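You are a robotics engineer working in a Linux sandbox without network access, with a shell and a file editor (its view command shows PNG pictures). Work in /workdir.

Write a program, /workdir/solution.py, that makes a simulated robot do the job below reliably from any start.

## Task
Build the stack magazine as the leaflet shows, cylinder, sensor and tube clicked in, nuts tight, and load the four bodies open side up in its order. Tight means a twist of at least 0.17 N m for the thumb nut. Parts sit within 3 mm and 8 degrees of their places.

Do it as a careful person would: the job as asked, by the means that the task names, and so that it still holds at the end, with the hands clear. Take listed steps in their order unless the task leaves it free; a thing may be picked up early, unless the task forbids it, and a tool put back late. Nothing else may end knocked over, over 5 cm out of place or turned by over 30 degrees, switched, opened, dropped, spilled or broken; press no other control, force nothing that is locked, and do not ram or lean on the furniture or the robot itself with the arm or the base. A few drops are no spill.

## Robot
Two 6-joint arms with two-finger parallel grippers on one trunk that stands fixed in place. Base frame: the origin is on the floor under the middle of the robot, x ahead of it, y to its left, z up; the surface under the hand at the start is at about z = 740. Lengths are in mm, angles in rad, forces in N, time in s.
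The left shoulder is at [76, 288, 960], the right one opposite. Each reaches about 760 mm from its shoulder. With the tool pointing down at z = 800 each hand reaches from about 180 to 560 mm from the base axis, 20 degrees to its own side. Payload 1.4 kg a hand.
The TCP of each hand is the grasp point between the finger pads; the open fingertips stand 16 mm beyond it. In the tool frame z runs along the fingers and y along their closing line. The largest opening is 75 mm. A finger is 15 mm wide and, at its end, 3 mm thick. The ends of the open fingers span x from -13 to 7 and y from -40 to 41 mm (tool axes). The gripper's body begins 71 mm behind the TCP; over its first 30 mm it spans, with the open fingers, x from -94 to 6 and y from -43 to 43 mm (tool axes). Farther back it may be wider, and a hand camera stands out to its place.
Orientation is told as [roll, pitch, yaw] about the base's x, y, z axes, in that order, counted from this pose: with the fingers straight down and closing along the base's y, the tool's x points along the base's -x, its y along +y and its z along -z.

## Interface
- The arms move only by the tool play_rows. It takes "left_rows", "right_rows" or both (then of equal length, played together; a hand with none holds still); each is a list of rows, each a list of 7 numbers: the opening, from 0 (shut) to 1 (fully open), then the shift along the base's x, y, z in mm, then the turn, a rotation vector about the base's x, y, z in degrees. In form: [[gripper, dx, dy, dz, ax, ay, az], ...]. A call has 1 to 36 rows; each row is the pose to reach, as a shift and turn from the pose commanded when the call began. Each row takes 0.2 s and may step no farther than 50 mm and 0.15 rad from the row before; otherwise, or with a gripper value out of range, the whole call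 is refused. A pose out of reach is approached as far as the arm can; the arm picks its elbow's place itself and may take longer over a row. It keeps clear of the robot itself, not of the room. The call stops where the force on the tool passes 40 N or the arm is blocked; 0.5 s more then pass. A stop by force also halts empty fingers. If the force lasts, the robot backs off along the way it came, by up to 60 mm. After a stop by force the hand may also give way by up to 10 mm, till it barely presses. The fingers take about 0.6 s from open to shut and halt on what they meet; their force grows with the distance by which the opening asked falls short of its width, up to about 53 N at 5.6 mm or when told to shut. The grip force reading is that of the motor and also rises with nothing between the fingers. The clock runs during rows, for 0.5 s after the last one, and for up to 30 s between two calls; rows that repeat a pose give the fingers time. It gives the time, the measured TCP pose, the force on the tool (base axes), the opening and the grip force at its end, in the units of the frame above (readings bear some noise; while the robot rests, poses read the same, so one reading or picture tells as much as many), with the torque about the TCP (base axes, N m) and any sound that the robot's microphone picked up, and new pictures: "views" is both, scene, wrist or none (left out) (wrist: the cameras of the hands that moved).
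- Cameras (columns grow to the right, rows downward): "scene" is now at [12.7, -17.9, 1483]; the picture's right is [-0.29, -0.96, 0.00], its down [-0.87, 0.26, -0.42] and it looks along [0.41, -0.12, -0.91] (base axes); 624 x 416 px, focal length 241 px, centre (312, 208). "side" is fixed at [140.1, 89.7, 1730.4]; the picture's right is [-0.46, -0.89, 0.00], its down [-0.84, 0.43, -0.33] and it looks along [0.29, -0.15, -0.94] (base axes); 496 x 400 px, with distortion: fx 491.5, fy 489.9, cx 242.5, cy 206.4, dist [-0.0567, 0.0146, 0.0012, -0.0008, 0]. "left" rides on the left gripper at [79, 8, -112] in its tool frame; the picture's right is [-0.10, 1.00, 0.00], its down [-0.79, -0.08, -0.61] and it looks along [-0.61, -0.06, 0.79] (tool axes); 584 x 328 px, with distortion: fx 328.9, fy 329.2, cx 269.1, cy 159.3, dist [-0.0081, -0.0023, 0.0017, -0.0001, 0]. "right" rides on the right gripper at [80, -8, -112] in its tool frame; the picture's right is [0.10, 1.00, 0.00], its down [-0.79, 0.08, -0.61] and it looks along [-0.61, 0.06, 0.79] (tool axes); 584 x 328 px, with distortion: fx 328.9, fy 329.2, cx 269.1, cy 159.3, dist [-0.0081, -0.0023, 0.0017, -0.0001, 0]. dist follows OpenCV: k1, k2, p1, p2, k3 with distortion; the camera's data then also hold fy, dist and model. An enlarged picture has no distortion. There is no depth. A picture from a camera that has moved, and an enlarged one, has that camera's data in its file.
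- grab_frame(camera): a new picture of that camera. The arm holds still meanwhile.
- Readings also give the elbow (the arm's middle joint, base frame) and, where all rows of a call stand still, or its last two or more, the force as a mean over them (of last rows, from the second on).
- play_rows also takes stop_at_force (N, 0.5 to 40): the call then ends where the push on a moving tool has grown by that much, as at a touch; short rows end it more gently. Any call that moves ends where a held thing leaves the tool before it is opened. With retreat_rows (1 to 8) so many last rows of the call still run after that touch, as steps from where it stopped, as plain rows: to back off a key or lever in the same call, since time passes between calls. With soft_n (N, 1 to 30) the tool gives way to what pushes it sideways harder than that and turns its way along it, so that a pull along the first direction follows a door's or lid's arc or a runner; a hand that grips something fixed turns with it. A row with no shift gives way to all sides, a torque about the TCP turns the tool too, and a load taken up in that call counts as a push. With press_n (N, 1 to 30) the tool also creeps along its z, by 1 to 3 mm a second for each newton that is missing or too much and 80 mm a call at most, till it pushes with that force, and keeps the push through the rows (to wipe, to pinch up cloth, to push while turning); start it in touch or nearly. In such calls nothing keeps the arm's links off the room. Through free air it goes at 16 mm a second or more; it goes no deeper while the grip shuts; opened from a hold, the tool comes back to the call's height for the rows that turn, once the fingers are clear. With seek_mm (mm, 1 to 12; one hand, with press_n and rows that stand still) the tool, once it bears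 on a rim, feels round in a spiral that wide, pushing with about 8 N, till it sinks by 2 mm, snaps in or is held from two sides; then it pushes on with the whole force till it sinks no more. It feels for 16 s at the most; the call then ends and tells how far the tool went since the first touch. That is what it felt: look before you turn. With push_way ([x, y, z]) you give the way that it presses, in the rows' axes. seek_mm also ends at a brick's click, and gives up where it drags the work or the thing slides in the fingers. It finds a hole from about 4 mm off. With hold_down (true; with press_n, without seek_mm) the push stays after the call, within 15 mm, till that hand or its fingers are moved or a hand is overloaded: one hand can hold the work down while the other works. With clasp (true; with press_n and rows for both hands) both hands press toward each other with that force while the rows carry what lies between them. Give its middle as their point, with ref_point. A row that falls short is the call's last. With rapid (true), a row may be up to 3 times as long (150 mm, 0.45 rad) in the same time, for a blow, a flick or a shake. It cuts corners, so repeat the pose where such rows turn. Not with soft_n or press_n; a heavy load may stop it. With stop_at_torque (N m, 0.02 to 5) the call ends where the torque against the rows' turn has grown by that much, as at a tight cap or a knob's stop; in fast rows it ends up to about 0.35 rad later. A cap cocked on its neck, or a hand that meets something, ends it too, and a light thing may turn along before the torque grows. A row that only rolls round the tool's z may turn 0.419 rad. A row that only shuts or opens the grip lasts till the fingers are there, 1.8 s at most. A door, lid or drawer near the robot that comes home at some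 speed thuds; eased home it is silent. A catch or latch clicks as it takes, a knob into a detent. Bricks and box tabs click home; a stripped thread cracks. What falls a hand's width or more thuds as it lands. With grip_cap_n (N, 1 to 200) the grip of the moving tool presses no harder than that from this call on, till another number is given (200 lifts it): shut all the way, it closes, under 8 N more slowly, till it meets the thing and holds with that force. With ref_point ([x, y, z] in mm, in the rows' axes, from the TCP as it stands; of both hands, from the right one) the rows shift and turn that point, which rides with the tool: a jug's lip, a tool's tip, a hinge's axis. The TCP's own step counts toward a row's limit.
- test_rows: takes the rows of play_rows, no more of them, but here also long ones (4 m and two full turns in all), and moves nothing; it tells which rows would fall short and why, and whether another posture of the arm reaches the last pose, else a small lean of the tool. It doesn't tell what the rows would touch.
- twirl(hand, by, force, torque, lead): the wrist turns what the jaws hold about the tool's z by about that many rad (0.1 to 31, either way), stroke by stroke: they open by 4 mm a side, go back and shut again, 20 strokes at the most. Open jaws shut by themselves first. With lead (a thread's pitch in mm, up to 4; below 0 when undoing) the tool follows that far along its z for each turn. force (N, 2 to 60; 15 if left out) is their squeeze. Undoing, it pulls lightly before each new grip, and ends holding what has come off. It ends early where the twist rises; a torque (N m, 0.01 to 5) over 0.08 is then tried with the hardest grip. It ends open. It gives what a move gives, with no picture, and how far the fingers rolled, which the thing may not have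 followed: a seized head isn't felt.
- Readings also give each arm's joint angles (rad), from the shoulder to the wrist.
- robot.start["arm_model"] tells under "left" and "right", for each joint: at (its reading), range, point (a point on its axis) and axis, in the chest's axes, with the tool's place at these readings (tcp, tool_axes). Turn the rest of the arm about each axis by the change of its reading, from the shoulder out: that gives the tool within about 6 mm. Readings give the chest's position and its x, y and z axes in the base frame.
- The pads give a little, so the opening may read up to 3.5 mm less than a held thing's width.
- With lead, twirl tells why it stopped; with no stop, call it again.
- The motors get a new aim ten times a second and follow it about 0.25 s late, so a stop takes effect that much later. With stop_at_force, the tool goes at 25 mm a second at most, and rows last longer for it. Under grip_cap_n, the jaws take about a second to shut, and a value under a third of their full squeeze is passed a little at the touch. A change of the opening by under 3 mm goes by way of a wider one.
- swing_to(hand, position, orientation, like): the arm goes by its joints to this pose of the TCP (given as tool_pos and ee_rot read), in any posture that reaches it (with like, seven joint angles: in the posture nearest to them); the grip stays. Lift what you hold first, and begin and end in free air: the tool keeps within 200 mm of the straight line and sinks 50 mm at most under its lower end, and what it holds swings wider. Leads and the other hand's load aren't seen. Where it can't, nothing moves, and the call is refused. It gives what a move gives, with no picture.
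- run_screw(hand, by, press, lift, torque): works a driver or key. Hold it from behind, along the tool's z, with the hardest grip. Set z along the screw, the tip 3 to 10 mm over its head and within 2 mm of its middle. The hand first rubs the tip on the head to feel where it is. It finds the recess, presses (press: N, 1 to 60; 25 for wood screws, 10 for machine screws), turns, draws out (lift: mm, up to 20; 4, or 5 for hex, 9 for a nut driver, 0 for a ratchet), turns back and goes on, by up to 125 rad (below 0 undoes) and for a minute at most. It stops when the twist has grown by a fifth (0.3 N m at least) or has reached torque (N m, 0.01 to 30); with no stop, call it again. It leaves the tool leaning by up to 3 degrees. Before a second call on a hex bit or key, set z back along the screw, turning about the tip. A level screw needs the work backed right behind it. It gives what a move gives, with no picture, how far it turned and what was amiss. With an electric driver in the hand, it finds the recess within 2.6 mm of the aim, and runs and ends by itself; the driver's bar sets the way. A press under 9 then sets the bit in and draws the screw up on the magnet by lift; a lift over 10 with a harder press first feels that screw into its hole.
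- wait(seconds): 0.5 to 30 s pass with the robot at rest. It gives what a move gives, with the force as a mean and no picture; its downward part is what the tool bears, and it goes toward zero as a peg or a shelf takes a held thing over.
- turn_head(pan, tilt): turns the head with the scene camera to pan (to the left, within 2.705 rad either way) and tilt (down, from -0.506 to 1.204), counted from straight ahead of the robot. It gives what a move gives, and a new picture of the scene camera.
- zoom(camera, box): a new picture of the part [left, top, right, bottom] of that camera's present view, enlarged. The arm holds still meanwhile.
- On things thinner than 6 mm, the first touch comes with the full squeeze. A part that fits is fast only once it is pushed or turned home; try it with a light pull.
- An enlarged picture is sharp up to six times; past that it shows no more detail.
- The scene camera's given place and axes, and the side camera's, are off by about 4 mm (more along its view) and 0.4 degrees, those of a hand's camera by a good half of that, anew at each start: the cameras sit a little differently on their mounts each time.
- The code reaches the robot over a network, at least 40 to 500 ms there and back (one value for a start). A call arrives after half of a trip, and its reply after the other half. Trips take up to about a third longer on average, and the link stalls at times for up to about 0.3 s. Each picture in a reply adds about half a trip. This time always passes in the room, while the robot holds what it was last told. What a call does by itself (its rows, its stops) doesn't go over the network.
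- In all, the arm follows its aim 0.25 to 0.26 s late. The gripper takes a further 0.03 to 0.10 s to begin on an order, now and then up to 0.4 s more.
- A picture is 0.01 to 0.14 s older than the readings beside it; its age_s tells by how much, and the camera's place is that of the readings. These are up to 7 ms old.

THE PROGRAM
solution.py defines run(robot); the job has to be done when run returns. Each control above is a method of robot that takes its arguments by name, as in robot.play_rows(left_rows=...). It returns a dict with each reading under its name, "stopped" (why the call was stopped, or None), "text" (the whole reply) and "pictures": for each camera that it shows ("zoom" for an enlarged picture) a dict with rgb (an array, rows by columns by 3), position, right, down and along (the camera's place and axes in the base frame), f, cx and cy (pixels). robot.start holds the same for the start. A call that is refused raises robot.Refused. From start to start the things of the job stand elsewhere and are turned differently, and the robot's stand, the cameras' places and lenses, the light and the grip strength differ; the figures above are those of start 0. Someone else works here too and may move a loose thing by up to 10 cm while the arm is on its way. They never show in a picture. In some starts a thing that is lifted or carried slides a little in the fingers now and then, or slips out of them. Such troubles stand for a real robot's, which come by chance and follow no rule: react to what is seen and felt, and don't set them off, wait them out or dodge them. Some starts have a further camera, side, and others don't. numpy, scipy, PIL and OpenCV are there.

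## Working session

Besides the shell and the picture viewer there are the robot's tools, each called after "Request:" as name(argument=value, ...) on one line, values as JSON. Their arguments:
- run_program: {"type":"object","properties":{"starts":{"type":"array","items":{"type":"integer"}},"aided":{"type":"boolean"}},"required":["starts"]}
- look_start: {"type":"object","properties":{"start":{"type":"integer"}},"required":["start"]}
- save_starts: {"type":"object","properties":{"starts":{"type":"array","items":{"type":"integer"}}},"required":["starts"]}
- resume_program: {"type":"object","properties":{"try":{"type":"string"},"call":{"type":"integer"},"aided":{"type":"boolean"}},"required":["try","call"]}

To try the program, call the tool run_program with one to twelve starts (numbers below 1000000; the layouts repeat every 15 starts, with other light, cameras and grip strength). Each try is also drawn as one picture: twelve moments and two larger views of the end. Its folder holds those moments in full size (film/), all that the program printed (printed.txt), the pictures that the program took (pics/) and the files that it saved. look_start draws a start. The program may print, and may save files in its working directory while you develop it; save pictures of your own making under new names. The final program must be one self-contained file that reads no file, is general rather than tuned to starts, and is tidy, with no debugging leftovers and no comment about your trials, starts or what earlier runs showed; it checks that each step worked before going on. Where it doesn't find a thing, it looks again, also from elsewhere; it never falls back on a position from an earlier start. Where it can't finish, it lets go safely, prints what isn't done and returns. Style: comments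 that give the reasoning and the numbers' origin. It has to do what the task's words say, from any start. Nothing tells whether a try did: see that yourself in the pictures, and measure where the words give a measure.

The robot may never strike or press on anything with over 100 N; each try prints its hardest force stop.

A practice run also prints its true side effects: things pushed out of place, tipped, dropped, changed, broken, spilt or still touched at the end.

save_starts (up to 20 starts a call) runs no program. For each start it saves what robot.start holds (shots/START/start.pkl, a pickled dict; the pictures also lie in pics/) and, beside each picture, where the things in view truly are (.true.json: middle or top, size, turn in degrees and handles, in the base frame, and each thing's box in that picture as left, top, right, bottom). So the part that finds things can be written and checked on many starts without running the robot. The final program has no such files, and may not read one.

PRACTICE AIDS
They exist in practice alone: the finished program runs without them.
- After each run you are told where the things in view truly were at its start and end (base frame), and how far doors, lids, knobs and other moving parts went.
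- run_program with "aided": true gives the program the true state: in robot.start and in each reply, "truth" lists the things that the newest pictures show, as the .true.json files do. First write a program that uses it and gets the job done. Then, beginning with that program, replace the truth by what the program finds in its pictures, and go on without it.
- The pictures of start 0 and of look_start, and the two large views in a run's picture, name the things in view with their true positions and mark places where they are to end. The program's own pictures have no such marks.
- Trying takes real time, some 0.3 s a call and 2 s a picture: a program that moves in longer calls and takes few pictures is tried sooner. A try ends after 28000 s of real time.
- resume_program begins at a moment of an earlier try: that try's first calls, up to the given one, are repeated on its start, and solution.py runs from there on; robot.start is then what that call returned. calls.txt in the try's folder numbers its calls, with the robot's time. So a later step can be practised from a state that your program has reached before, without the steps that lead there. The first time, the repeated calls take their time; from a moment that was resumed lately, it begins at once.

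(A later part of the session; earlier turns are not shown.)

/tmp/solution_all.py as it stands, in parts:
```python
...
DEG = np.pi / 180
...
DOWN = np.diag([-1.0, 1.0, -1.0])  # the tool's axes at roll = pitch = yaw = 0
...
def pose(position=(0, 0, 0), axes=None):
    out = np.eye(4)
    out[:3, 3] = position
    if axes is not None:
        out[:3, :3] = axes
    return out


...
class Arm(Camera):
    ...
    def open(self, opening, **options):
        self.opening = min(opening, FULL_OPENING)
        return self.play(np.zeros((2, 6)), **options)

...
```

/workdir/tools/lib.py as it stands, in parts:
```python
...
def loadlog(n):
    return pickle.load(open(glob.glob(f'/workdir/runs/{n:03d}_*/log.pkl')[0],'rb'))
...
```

```bash
cd /workdir && grep -v "^    \[" runs/018_start1/printed.txt | cut -c1-230 | head -70; grep "^    \[" runs/018_start1/printed.txt | cut -c5-110 | head -50
```

```text
drag base:l lean 0 w16 cost 4.3 to [385.85  90.31] 57
## checkpoint cleared call 34 t=0
dragged [388.41  87.22 740.  ] yaw 50.4 tilt 0.0 | [389.0, 89.0] z[740.0, 803.0] yaw 50.0 tilt 0
## checkpoint dragged call 41 t=126.9
===== pusher:l lean 20 w33 cost 1.1 to [390.64  89.91] 50
[46 t=143.4] took left tool [333.22 304.25 773.78] F [-1.0, 1.1, 4.2] M [0.02, 0.12, 0.05] w 31.5 gf 57.9 stop None {}
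lined [ 0.07  0.33 27.42] [ 0.07 -0.26  0.01]
## checkpoint pusher lined call 49 t=152.5
down [-0.43  0.05 22.66] [ 0.03 -0.26 -0.01]
[50 t=154.5]  left tool [380.73  84.94 808.38] F [0.4, -0.5, 0.7] M [0.0, 0.02, 0.01] w 31.5 gf 57.6 stop None {}
press6 False [-0.3  -0.13 -0.33] [ 0.03 -0.25 -0.01]
[51 t=157.5]  left tool [380.95  84.93 785.39] F [0.1, 0.3, 8.8] M [0.11, 0.22, -0.04] w 31.5 gf 57.9 stop None {}
TRUE [392.0, 91.0] z[752.0, 774.0] yaw 51.0 tilt 0 believed [391.88  90.94 752.5 ] yaw 50.5 tilt 0.0 base [389.0, 89.0] z[740.0, 803.0] yaw 50.0 tilt 0
## checkpoint pusher done call 53 t=160.9
===== cylinder:l lean 0 w22 cost 0.3 to [430.64 137.91] 50
[57 t=170.8] took left tool [500.44 290.08 764.71] F [0.5, 0.0, 1.1] M [0.03, 0.05, -0.03] w 21.2 gf 57.9 stop None {}
lined [-0.03  0.37  8.92] [ 0.22 -0.09  0.06]
## checkpoint cylinder lined call 63 t=187.4
down [0.69 0.24 3.46] [ 0.14 -0.22 -0.07]
[64 t=189.2]  left tool [455.41 169.12 786.55] F [0.3, -0.4, 1.0] M [0.01, 0.03, 0.01] w 21.2 gf 58.2 stop None {}
press6 True [-0.38  0.2  -1.08] [ 0.05  0.19 -0.06]
[65 t=192.2]  left tool [454.83 168.43 781.73] F [-2.6, 2.0, 7.3] M [0.11, -0.17, 0.05] w 21.2 gf 57.9 stop None {'heard': 'snap'}
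TRUE [430.0, 139.0] z[758.0, 790.0] yaw 51.0 tilt 0 believed [430.62 137.84 758.45] yaw 50.3 tilt 0.0 base [389.0, 89.0] z[740.0, 803.0] yaw 50.0 tilt 0
## checkpoint cylinder done call 67 t=195.3
===== sensor:r lean 0 w24 cost 0.2 to [291.47  42.13] 50
[72 t=209.2] took right tool [ 261.52 -117.67  770.2 ] F [-1.2, -1.3, 1.0] M [0.0, -0.01, -0.02] w 22.8 gf 58.1 stop None {}
lined [-0.43  0.48  8.83] [ 0.42  0.02 -0.09]
## checkpoint sensor lined call 78 t=226.1
down [-0.63  1.8   5.73] [0.34 0.05 0.13]
[79 t=228.0]  right tool [287.82  43.99 783.91] F [-0.6, -0.7, 4.4] M [-0.06, 0.04, 0.0] w 22.8 gf 58.1 stop None {}
press6 False [-0.68  2.54  5.21] [0.75 0.07 0.12]
[80 t=231.0]  right tool [287.38  44.3  783.39] F [1.4, -0.3, 8.7] M [-0.11, 0.02, 0.0] w 22.8 gf 58.1 stop None {}
press 10 False [-0.89  3.11  4.91] [0.97 0.25 0.12]
[81 t=233.2]  right tool [286.97  44.49 783.09] F [0.5, -3.1, 11.4] M [-0.09, 0.09, 0.01] w 22.8 gf 57.7 stop None {}
press 15 False [-0.89  3.78  3.87] [ 1.5   0.09 -0.01]
[82 t=235.4]  right tool [286.61  44.7  782.07] F [3.3, -1.4, 19.2] M [-0.21, 0.06, 0.03] w 22.8 gf 58.0 stop None {}
press 22 False [-1.16  5.02  3.26] [ 1.9   0.21 -0.01]
[83 t=237.6]  right tool [285.69  45.19 781.45] F [1.5, -5.0, 21.8] M [-0.18, 0.09, 0.01] w 22.8 gf 58.6 stop None {}
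TRUE [299.0, 37.0] z[748.0, 782.0] yaw 50.0 tilt 61 believed [290.6   42.85 748.2 ] yaw 50.0 tilt 0.0 base [389.0, 89.0] z[740.0, 803.0] yaw 50.0 tilt 0
## checkpoint sensor done call 85 t=241.2
===== bridge:r lean 0 w56 cost 0.2 to [359.97  53.94] 50
[88 t=250.6] took right tool [ 313.98 -392.2   758.13] F [-0.6, -0.9, 5.1] M [-0.21, -0.22, -0.04] w 55.8 gf 57.9 stop None {}
lined [-0.08  0.14 28.35] [-0.12  0.08 -0.08]
## checkpoint bridge lined call 93 t=268.2
down [ 0.34 -0.14 23.14] [-0.11  0.09 -0.09]
[94 t=270.2]  right tool [360.56  54.32 818.98] F [0.2, -0.6, 0.4] M [-0.02, 0.02, 0.03] w 55.8 gf 57.9 stop None {}
press6 False [-0.12 -0.79 -1.33] [-0.19  0.39 -0.2 ]
[95 t=273.2]  right tool [360.8   53.64 794.51] F [2.3, 2.7, 7.2] M [-0.08, 0.37, 0.05] w 55.8 gf 57.8 stop None {}
TRUE [361.0, 55.0] z[778.0, 792.0] yaw 50.0 tilt 0 believed [359.44  54.83 778.  ] yaw 50.1 tilt 0.0 base [389.0, 89.0] z[740.0, 803.0] yaw 50.0 tilt 0
## checkpoint bridge done call 97 t=276.9
===== nut:l lean 0 w22 cost 0.2 to [314.92  92.  ] 50
[102 t=292.3] took left tool [312.71 229.98 758.05] F [0.9, -0.6, 1.0] M [0.01, 0.0, -0.01] w 20.9 gf 58.1 stop None {}
Traceback (most recent call last):
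  File "solution.py", line 1589, in run
    try: main(robot)
         ~~~~^^^^^^^
  File "solution.py", line 1680, in main
    fill(cell,cell.seats[0],()); fill(cell,cell.seats[1]); fill(cell,cell.seats[2]); fill(cell,cell.seats[3],()); fill(cell,cell.seats[4])
                                                                                                                  ~~~~^^^^^^^^^^^^^^^^^^^^
  File "solution.py", line 1662, in fill
    line_up(arm,base,shifted(S,(seat.depth+2.5)*EZ),thing.shape.corners*[1,1,0]*(len(thing.kind.spins)<3),seat.play)
    ~~~~~~~^^^^^^^^^^^^^^^^^^^^^^^^^^^^^^^^^^^^^^^^^^^^^^^^^^^^^^^^^^^^^^^^^^^^^^^^^^^^^^^^^^^^^^^^^^^^^^^^^^^^^^^^^
  File "solution.py", line 1501, in line_up
    raise Trouble(f"the {arm.held.name} can't be lined up")
<run_path>.Trouble: the nut can't be lined up

[35] fit left base sup 0.86 len 385 innov [ 0.92 -0.15  0.3 ] [ 0.11 -0.02  0.22]
[36] fit left base sup 0.72 len 257 innov [ 0.39  1.14 -0.36] [0.05 0.03 0.05]
[41] fit left base sup 0.79 len 382 innov [-1.8  -4.9   1.19] [ 0.07  0.03 -6.72]
[43] fit left pusher sup 0.88 len 33 innov [ 4.24 -0.08  0.06] [-0.03 -0.08 -0.28]
[44] fit left pusher sup 0.79 len 26 innov [ 0.38  0.1  -0.15] [-0.02 -0.01 -0.06]
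[45] fit left pusher sup 0.81 len 26 innov [ 0.03 -0.12 -0.2 ] [0.02 0.01 0.14]
[48] held pusher doubt 1 sup 0.98 len 35 change [ 0.17 -0.    0.04] [-0.04  0.36 -0.09] sd [0.15 0.46 0.33
[48] fit left base sup 0.96 len 905 innov [ 1.16  0.44 -0.01] [-0.06  0.03  0.1 ]
[49] fit left base sup 0.96 len 1000 innov [ 0.18 -0.04  0.08] [-0.04  0.05 -0.02]
[53] fit left base sup 0.95 len 908 innov [ 0.87 -0.25  0.53] [-0.06  0.02  0.08]
[53] fit left pusher sup 0.94 len 52 innov [-0.02 -0.08  0.16] [ 0.01 -0.01  0.01]
[54] fit left cylinder sup 0.71 len 51 innov [-1.29  2.2  -0.16] [0.01 0.   0.02]
[55] fit left cylinder sup 0.83 len 93 innov [-0.3   0.95 -0.11] [-0.04 -0.02  0.12]
[56] fit left cylinder sup 0.84 len 100 innov [-0.   -0.07  0.12] [0.04 0.01 0.07]
[59] held cylinder doubt 1 sup 0.78 len 100 change [ 0.27 -0.1  -0.1 ] [-0.15  0.76 -0.64] sd [0.62 0.17 0
[59] fit left base sup 0.99 len 152 innov [-0.68  1.28 -0.41] [ 0.06  0.02 -0.16]
[60] fit left base sup 0.99 len 169 innov [ 0.04  0.34 -0.16] [ 0.02  0.   -0.02]
[61] fit left base sup 0.93 len 157 innov [ 0.05  0.28 -0.03] [0.01 0.   0.06]
[62] fit left base sup 0.98 len 172 innov [ 0.11  0.15 -0.08] [ 0.01 -0.    0.02]
[63] fit left base sup 0.94 len 159 innov [ 0.04  0.11 -0.03] [0.   0.   0.04]
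[67] fit left base sup 0.99 len 197 innov [ 0.23 -0.37  0.01] [ 0.01  0.   -0.2 ]
[67] fit left cylinder sup 0.67 len 63 innov [-0.02  0.05 -0.06] [-0.01 -0.    0.02]
[69] fit right sensor sup 0.89 len 84 innov [ 3.07  4.41 -0.43] [ 0.19 -0.1   0.22]
[70] fit right sensor sup 0.77 len 71 innov [ 0.53  0.78 -0.38] [0.01 0.1  0.09]
[71] fit right sensor sup 0.77 len 69 innov [ 0.14 -0.36  0.26] [-0.04 -0.   -0.  ]
[74] held sensor doubt 1 sup 0.96 len 67 change [0.57 0.   0.13] [-0.01 -0.36  0.07] sd [0.21 0.34 0.62]
[74] fit right base sup 0.89 len 537 innov [-0.88  1.36  0.11] [0.08 0.16 0.58]
[75] fit right base sup 0.89 len 468 innov [-0.12  0.44  0.01] [0.05 0.07 0.03]
[76] fit right base sup 0.90 len 459 innov [-0.05 -0.08  0.12] [0.04 0.03 0.01]
[77] fit right base sup 0.90 len 470 innov [-0.14  0.07 -0.08] [0.02 0.02 0.01]
[78] fit right base sup 0.76 len 382 innov [-0.09 -0.88  0.54] [ 0.1  -0.06  0.  ]
[85] fit right base sup 0.88 len 643 innov [0.41 0.22 0.42] [0.   0.01 0.03]
[85] fit right sensor sup 0.29 len 21 innov [-0.22 -0.04  0.  ] [ 0.   -0.04  0.04]
[86] fit right bridge sup 0.96 len 342 innov [-0.15  0.42 -0.8 ] [ 0.11 -0.03  0.03]
[87] fit right bridge sup 0.85 len 224 innov [-0.19 -0.26 -0.71] [-0.02 -0.08  0.05]
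[91] held bridge doubt 1 sup 0.83 len 175 change [-0.12  0.06 -0.32] [ 0.12 -0.06  0.26] sd [0.1  0.35 0.3
[91] fit right base sup 0.87 len 557 innov [-0.06 -2.78  0.37] [-0.12  0.07 -0.33]
[92] fit right base sup 0.22 len 150 innov [-0.06  0.33  0.03] [ 0.01  0.04 -0.06]
[92] fit right base sup 0.86 len 577 innov [0.06 2.16 0.26] [-0.04  0.06  0.25]
[93] fit right base sup 0.84 len 567 innov [-0.11 -0.07  0.08] [-0.04  0.06  0.01]
[97] fit right base sup 0.76 len 554 innov [ 0.09 -0.68  0.34] [-0.04  0.03 -0.01]
[97] fit right bridge sup 0.97 len 249 innov [ 0.51 -0.12  0.01] [0.02 0.09 0.  ]
[100] fit left nut sup 0.90 len 72 innov [-2.28  0.83 -0.3 ] [0.01 0.01 0.02]
[101] fit left nut sup 0.72 len 55 innov [-0.13  0.09 -0.46] [-0.01  0.01 -0.01]
[104] held nut doubt 1 sup 0.68 len 41 change [-0.15  0.01 -0.09] [-0.    0.08 -0.  ] sd [0.53 0.28 0.68]
[104] fit left base sup 0.80 len 280 innov [-1.95 -0.33 -0.09] [ 0.    0.09 -0.41]
[105] fit left base sup 0.84 len 287 innov [0.51 0.03 0.03] [-0.01  0.11  0.01]
[106] fit left base sup 0.59 len 205 innov [0.09 0.1  0.13] [-0.01  0.06  0.12]
[107] fit left base sup 0.83 len 283 innov [ 0.42  0.1  -0.08] [-0.    0.07  0.  ]
[108] fit left base sup 0.84 len 287 innov [ 0.4   0.08 -0.02] [-0.    0.08  0.01]
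```

View /workdir/runs/018_start1/film.png

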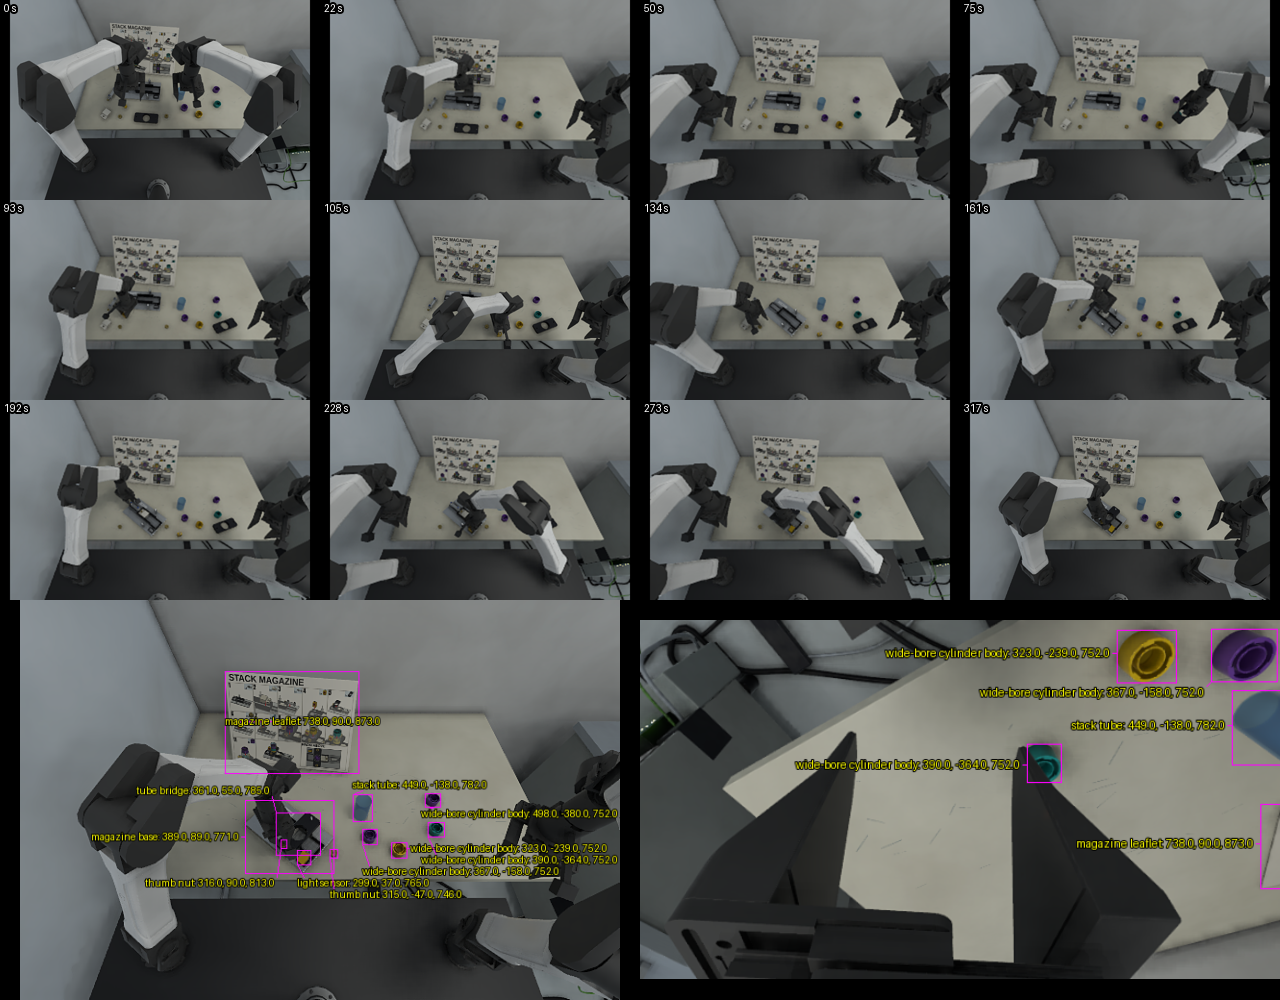

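```bash
cd /workdir && export OMP_NUM_THREADS=1 && python3 - <<'E'
exec(open('tools/lib.py').read())
st,log,m=loadlog(18)
def show(h,a,b):
    cmd=np.zeros(3)
    for i in range(a,b+1):
        n,k,r=log[i-32]
        if n!='play_rows': continue
        rows=np.array(k[h+'_rows']); cmd+=rows[-1,1:4]
        p=r.get('pictures',{}).get(h)
        T=pose(r[h+'_tool_pos'],Rotation.from_euler('xyz',r[h+'_ee_rot']).as_matrix()@DOWN)
        if i==a: cmd=np.array(r[h+'_tool_pos'])
        print(i,len(rows),'top',rows[min(1,len(rows)-1),1:],'last',rows[-1,1:],'read',r[h+'_tool_pos'],'-cmd',r[h+'_tool_pos']-cmd,'q',np.round(np.array(r[h+'_joint angles'])/DEG,2), p and np.round(p['position'],2))
show('left',103,110); print(); show('right',73,79)
E
```

```text
103 20 top [-0.37  0.14 29.54  0.01  0.02 -0.  ] last [  -1.81 -139.35   79.01   -1.42    4.39   83.43] read [312.4, 83.9, 833.7] -cmd [0. 0. 0.] q [ 33.    23.38   0.   111.1   43.49  88.29  61.71] [237.6  57.4 945.5]
105 11 top [-1.62 -1.37 -0.73  0.04  0.01  0.19] last [-1.37 -0.98 -8.43 -0.37  0.26 -0.02] read [309.8, 82.7, 824.6] -cmd [-1.23 -0.22 -0.67] q [ 33.29  24.01   0.   112.7   41.08  88.12  62.4 ] [235.4  56.5 936.6]
106 11 top [ 1.12 -0.01  8.38  0.27  0.04 -0.19] last [ 1.37  0.39  0.68 -0.14  0.28 -0.41] read [310.6, 83.5, 824.9] -cmd [-1.8   0.19 -1.05] q [ 33.    24.41   0.   112.01  41.71  87.78  61.48] [236.6  58.2 937.8]
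107 11 top [ 0.48 -0.65  7.9   0.34 -0.39  0.51] last [ 0.72 -0.26  0.2  -0.07 -0.14  0.3 ] read [312.5, 83.4, 826.0] -cmd [-0.62  0.34 -0.15] q [ 32.72  24.29   0.   111.9   41.71  87.61  61.82] [238.2  57.7 938.7]
108 11 top [-0.78  0.04  7.01  0.63 -0.3  -0.06] last [-0.53  0.43 -0.69  0.21 -0.06 -0.28] read [312.3, 83.1, 825.1] -cmd [-0.29 -0.39 -0.37] q [ 32.77  24.52   0.   111.9   41.6   87.61  61.71] [238.2  57.8 937.7]
109 11 top [-0.7   0.32  7.99  0.53 -0.29  0.16] last [-0.46  0.72  0.29  0.11 -0.04 -0.06] read [310.3, 84.8, 825.1] -cmd [-1.83  0.59 -0.66] q [ 32.89  24.12   0.   112.47  41.48  87.89  61.71] [236.1  59.  937.5]
110 11 top [ 1.36 -1.19  8.06  0.25 -0.2   0.2 ] last [ 1.6  -0.8   0.37 -0.17  0.05 -0.01] read [312.4, 83.7, 826.4] -cmd [-1.34  0.29  0.27] q [ 32.77  24.29   0.   111.78  41.83  87.61  61.19] [238.4  58.8 938.9]

73 14 top [-0.4  -0.31 27.43 -0.03  0.04 -0.  ] last [ 25.7  162.58  30.4   -0.03   2.3  -50.5 ] read [286.3, 49.7, 799.8] -cmd [0. 0. 0.] q [50.48 39.48  0.   93.79 44.98 88.69 89.73] [219.8  89.8 913.4]
75 11 top [ 2.71 -2.59 -1.23 -0.27  0.08  0.49] last [ 0.1  -0.08 -8.77  0.05  0.48  0.3 ] read [286.8, 50.1, 791.6] -cmd [0.4  0.48 0.57] q [50.48 41.08  0.   93.11 44.92 88.58 89.73] [220.9  91.4 905.6]
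76 11 top [ 2.76 -2.42  6.86  0.28 -0.31 -0.53] last [-0.33 -0.5  -0.71  0.61  0.06  0.28] read [285.9, 50.8, 791.6] -cmd [-0.17  1.69  1.28] q [50.31 40.79  0.   94.02 43.77 87.89 89.32] [220.8  89.7 906.4]
77 11 top [ 3.23 -2.88  7.08 -0.67 -0.5  -0.7 ] last [ 0.14 -0.97 -0.48 -0.34 -0.14  0.11] read [287.4, 49.8, 790.9] -cmd [1.19 1.65 1.06] q [50.31 40.91  0.   93.68 44.12 88.52 89.32] [221.2  89.8 904.7]
78 11 top [ 2.01 -1.98  7.95 -0.15 -0.12 -0.7 ] last [-1.08 -0.07  0.39  0.18  0.25  0.11] read [286.1, 49.2, 790.6] -cmd [0.98 1.12 0.38] q [50.08 40.79  0.   94.19 43.72 87.72 89.09] [221.2  88.2 905.2]
79 4 top [ 0.03  0.04 -2.99  0.   -0.    0.  ] last [ 0.06  0.08 -5.98  0.   -0.    0.  ] read [284.9, 50.0, 787.2] -cmd [-0.29  1.85  2.96] q [50.31 41.2   0.   94.31 43.2  87.72 89.09] None
```

```bash
cd /workdir; ls -la . src dev tools; wc -l src/*.py dev/*.py
```

```text
# NOTES (persistent)
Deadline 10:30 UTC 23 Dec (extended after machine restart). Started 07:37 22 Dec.
tools/simplan.py out.png starts... = offline planner check (tools/front.json = table edges). Table front: take FIRST edge going from table toward robot (stand edge is stronger).
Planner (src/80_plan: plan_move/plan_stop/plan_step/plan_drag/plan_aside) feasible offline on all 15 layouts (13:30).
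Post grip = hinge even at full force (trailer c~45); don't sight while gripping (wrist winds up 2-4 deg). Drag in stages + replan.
.:
total 156
drwxr-xr-x 10 agent agent   4096 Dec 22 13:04 .
drwxr-xr-x 22 root  root    4096 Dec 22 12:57 ..
drwxr-xr-x  2 agent agent   4096 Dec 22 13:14 __pycache__
drwxr-xr-x  2 agent agent   4096 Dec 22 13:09 dev
drwxr-xr-x  2 agent agent   4096 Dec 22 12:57 pics
drwxr-xr-x 27 agent agent   4096 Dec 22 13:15 runs
drwxr-xr-x 17 agent agent   4096 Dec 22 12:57 shots
-rw-r--r--  1 agent agent 109279 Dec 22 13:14 solution.py
drwxr-xr-x  2 agent agent   4096 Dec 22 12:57 src
drwxr-xr-x  3 agent agent   4096 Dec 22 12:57 start0
drwxr-xr-x  2 agent agent   4096 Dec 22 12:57 tools

dev:
total 68
drwxr-xr-x  2 agent agent  4096 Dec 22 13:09 .
drwxr-xr-x 10 agent agent  4096 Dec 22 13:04 ..
-rw-r--r--  1 agent agent  1140 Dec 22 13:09 common.py
-rw-r--r--  1 agent agent  2091 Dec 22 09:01 e1.py
-rw-r--r--  1 agent agent  1586 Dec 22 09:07 e2.py
-rw-r--r--  1 agent agent  3348 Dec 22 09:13 e3.py
-rw-r--r--  1 agent agent  1625 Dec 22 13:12 e4.py
-rw-r--r--  1 agent agent   370 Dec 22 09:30 e5.py
-rw-r--r--  1 agent agent  2991 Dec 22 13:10 ins.py
-rw-r--r--  1 agent agent  3970 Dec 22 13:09 shim.py
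-rw-r--r--  1 agent agent 27348 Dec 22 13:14 state.py

src:
total 108
drwxr-xr-x  2 agent agent  4096 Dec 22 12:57 .
drwxr-xr-x 10 agent agent  4096 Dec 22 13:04 ..
-rw-r--r--  1 agent agent  3015 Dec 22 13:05 10_geometry.py
-rw-r--r--  1 agent agent  8273 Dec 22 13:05 20_shapes.py
-rw-r--r--  1 agent agent  6739 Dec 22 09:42 30_parts.py
-rw-r--r--  1 agent agent 11649 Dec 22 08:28 40_vision.py
-rw-r--r--  1 agent agent  4765 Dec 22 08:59 50_arm.py
-rw-r--r--  1 agent agent  4991 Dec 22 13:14 60_world.py
-rw-r--r--  1 agent agent 14047 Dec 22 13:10 70_robot.py
-rw-r--r--  1 agent agent  1420 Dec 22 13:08 75_cell.py
-rw-r--r--  1 agent agent 13036 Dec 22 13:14 80_plan.py
-rw-r--r--  1 agent agent  4270 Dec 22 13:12 85_hands.py
-rw-r--r--  1 agent agent  1886 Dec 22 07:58 exp_base.py

tools:
total 44
drwxr-xr-x  2 agent agent 4096 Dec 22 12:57 .
drwxr-xr-x 10 agent agent 4096 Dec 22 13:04 ..
-rwxr-xr-x  1 agent agent  135 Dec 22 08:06 build.sh
-rw-r--r--  1 agent agent  308 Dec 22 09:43 front.json
-rw-r--r--  1 agent agent 1382 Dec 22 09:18 lay.py
-rw-r--r--  1 agent agent 1707 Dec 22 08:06 lib.py
-rw-r--r--  1 agent agent  594 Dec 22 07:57 mont.py
-rw-r--r--  1 agent agent 7912 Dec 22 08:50 params.py
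-rw-r--r--  1 agent agent  351 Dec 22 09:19 resume.py
-rw-r--r--  1 agent agent 3398 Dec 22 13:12 simplan.py
   113 src/10_geometry.py
   169 src/20_shapes.py
   162 src/30_parts.py
   212 src/40_vision.py
    90 src/50_arm.py
   121 src/60_world.py
   275 src/70_robot.py
    31 src/75_cell.py
   237 src/80_plan.py
   107 src/85_hands.py
    39 src/exp_base.py
    19 dev/common.py
    32 dev/e1.py
    27 dev/e2.py
    55 dev/e3.py
    27 dev/e4.py
     8 dev/e5.py
    48 dev/ins.py
    68 dev/shim.py
     1 dev/state.py
  1841 total
```

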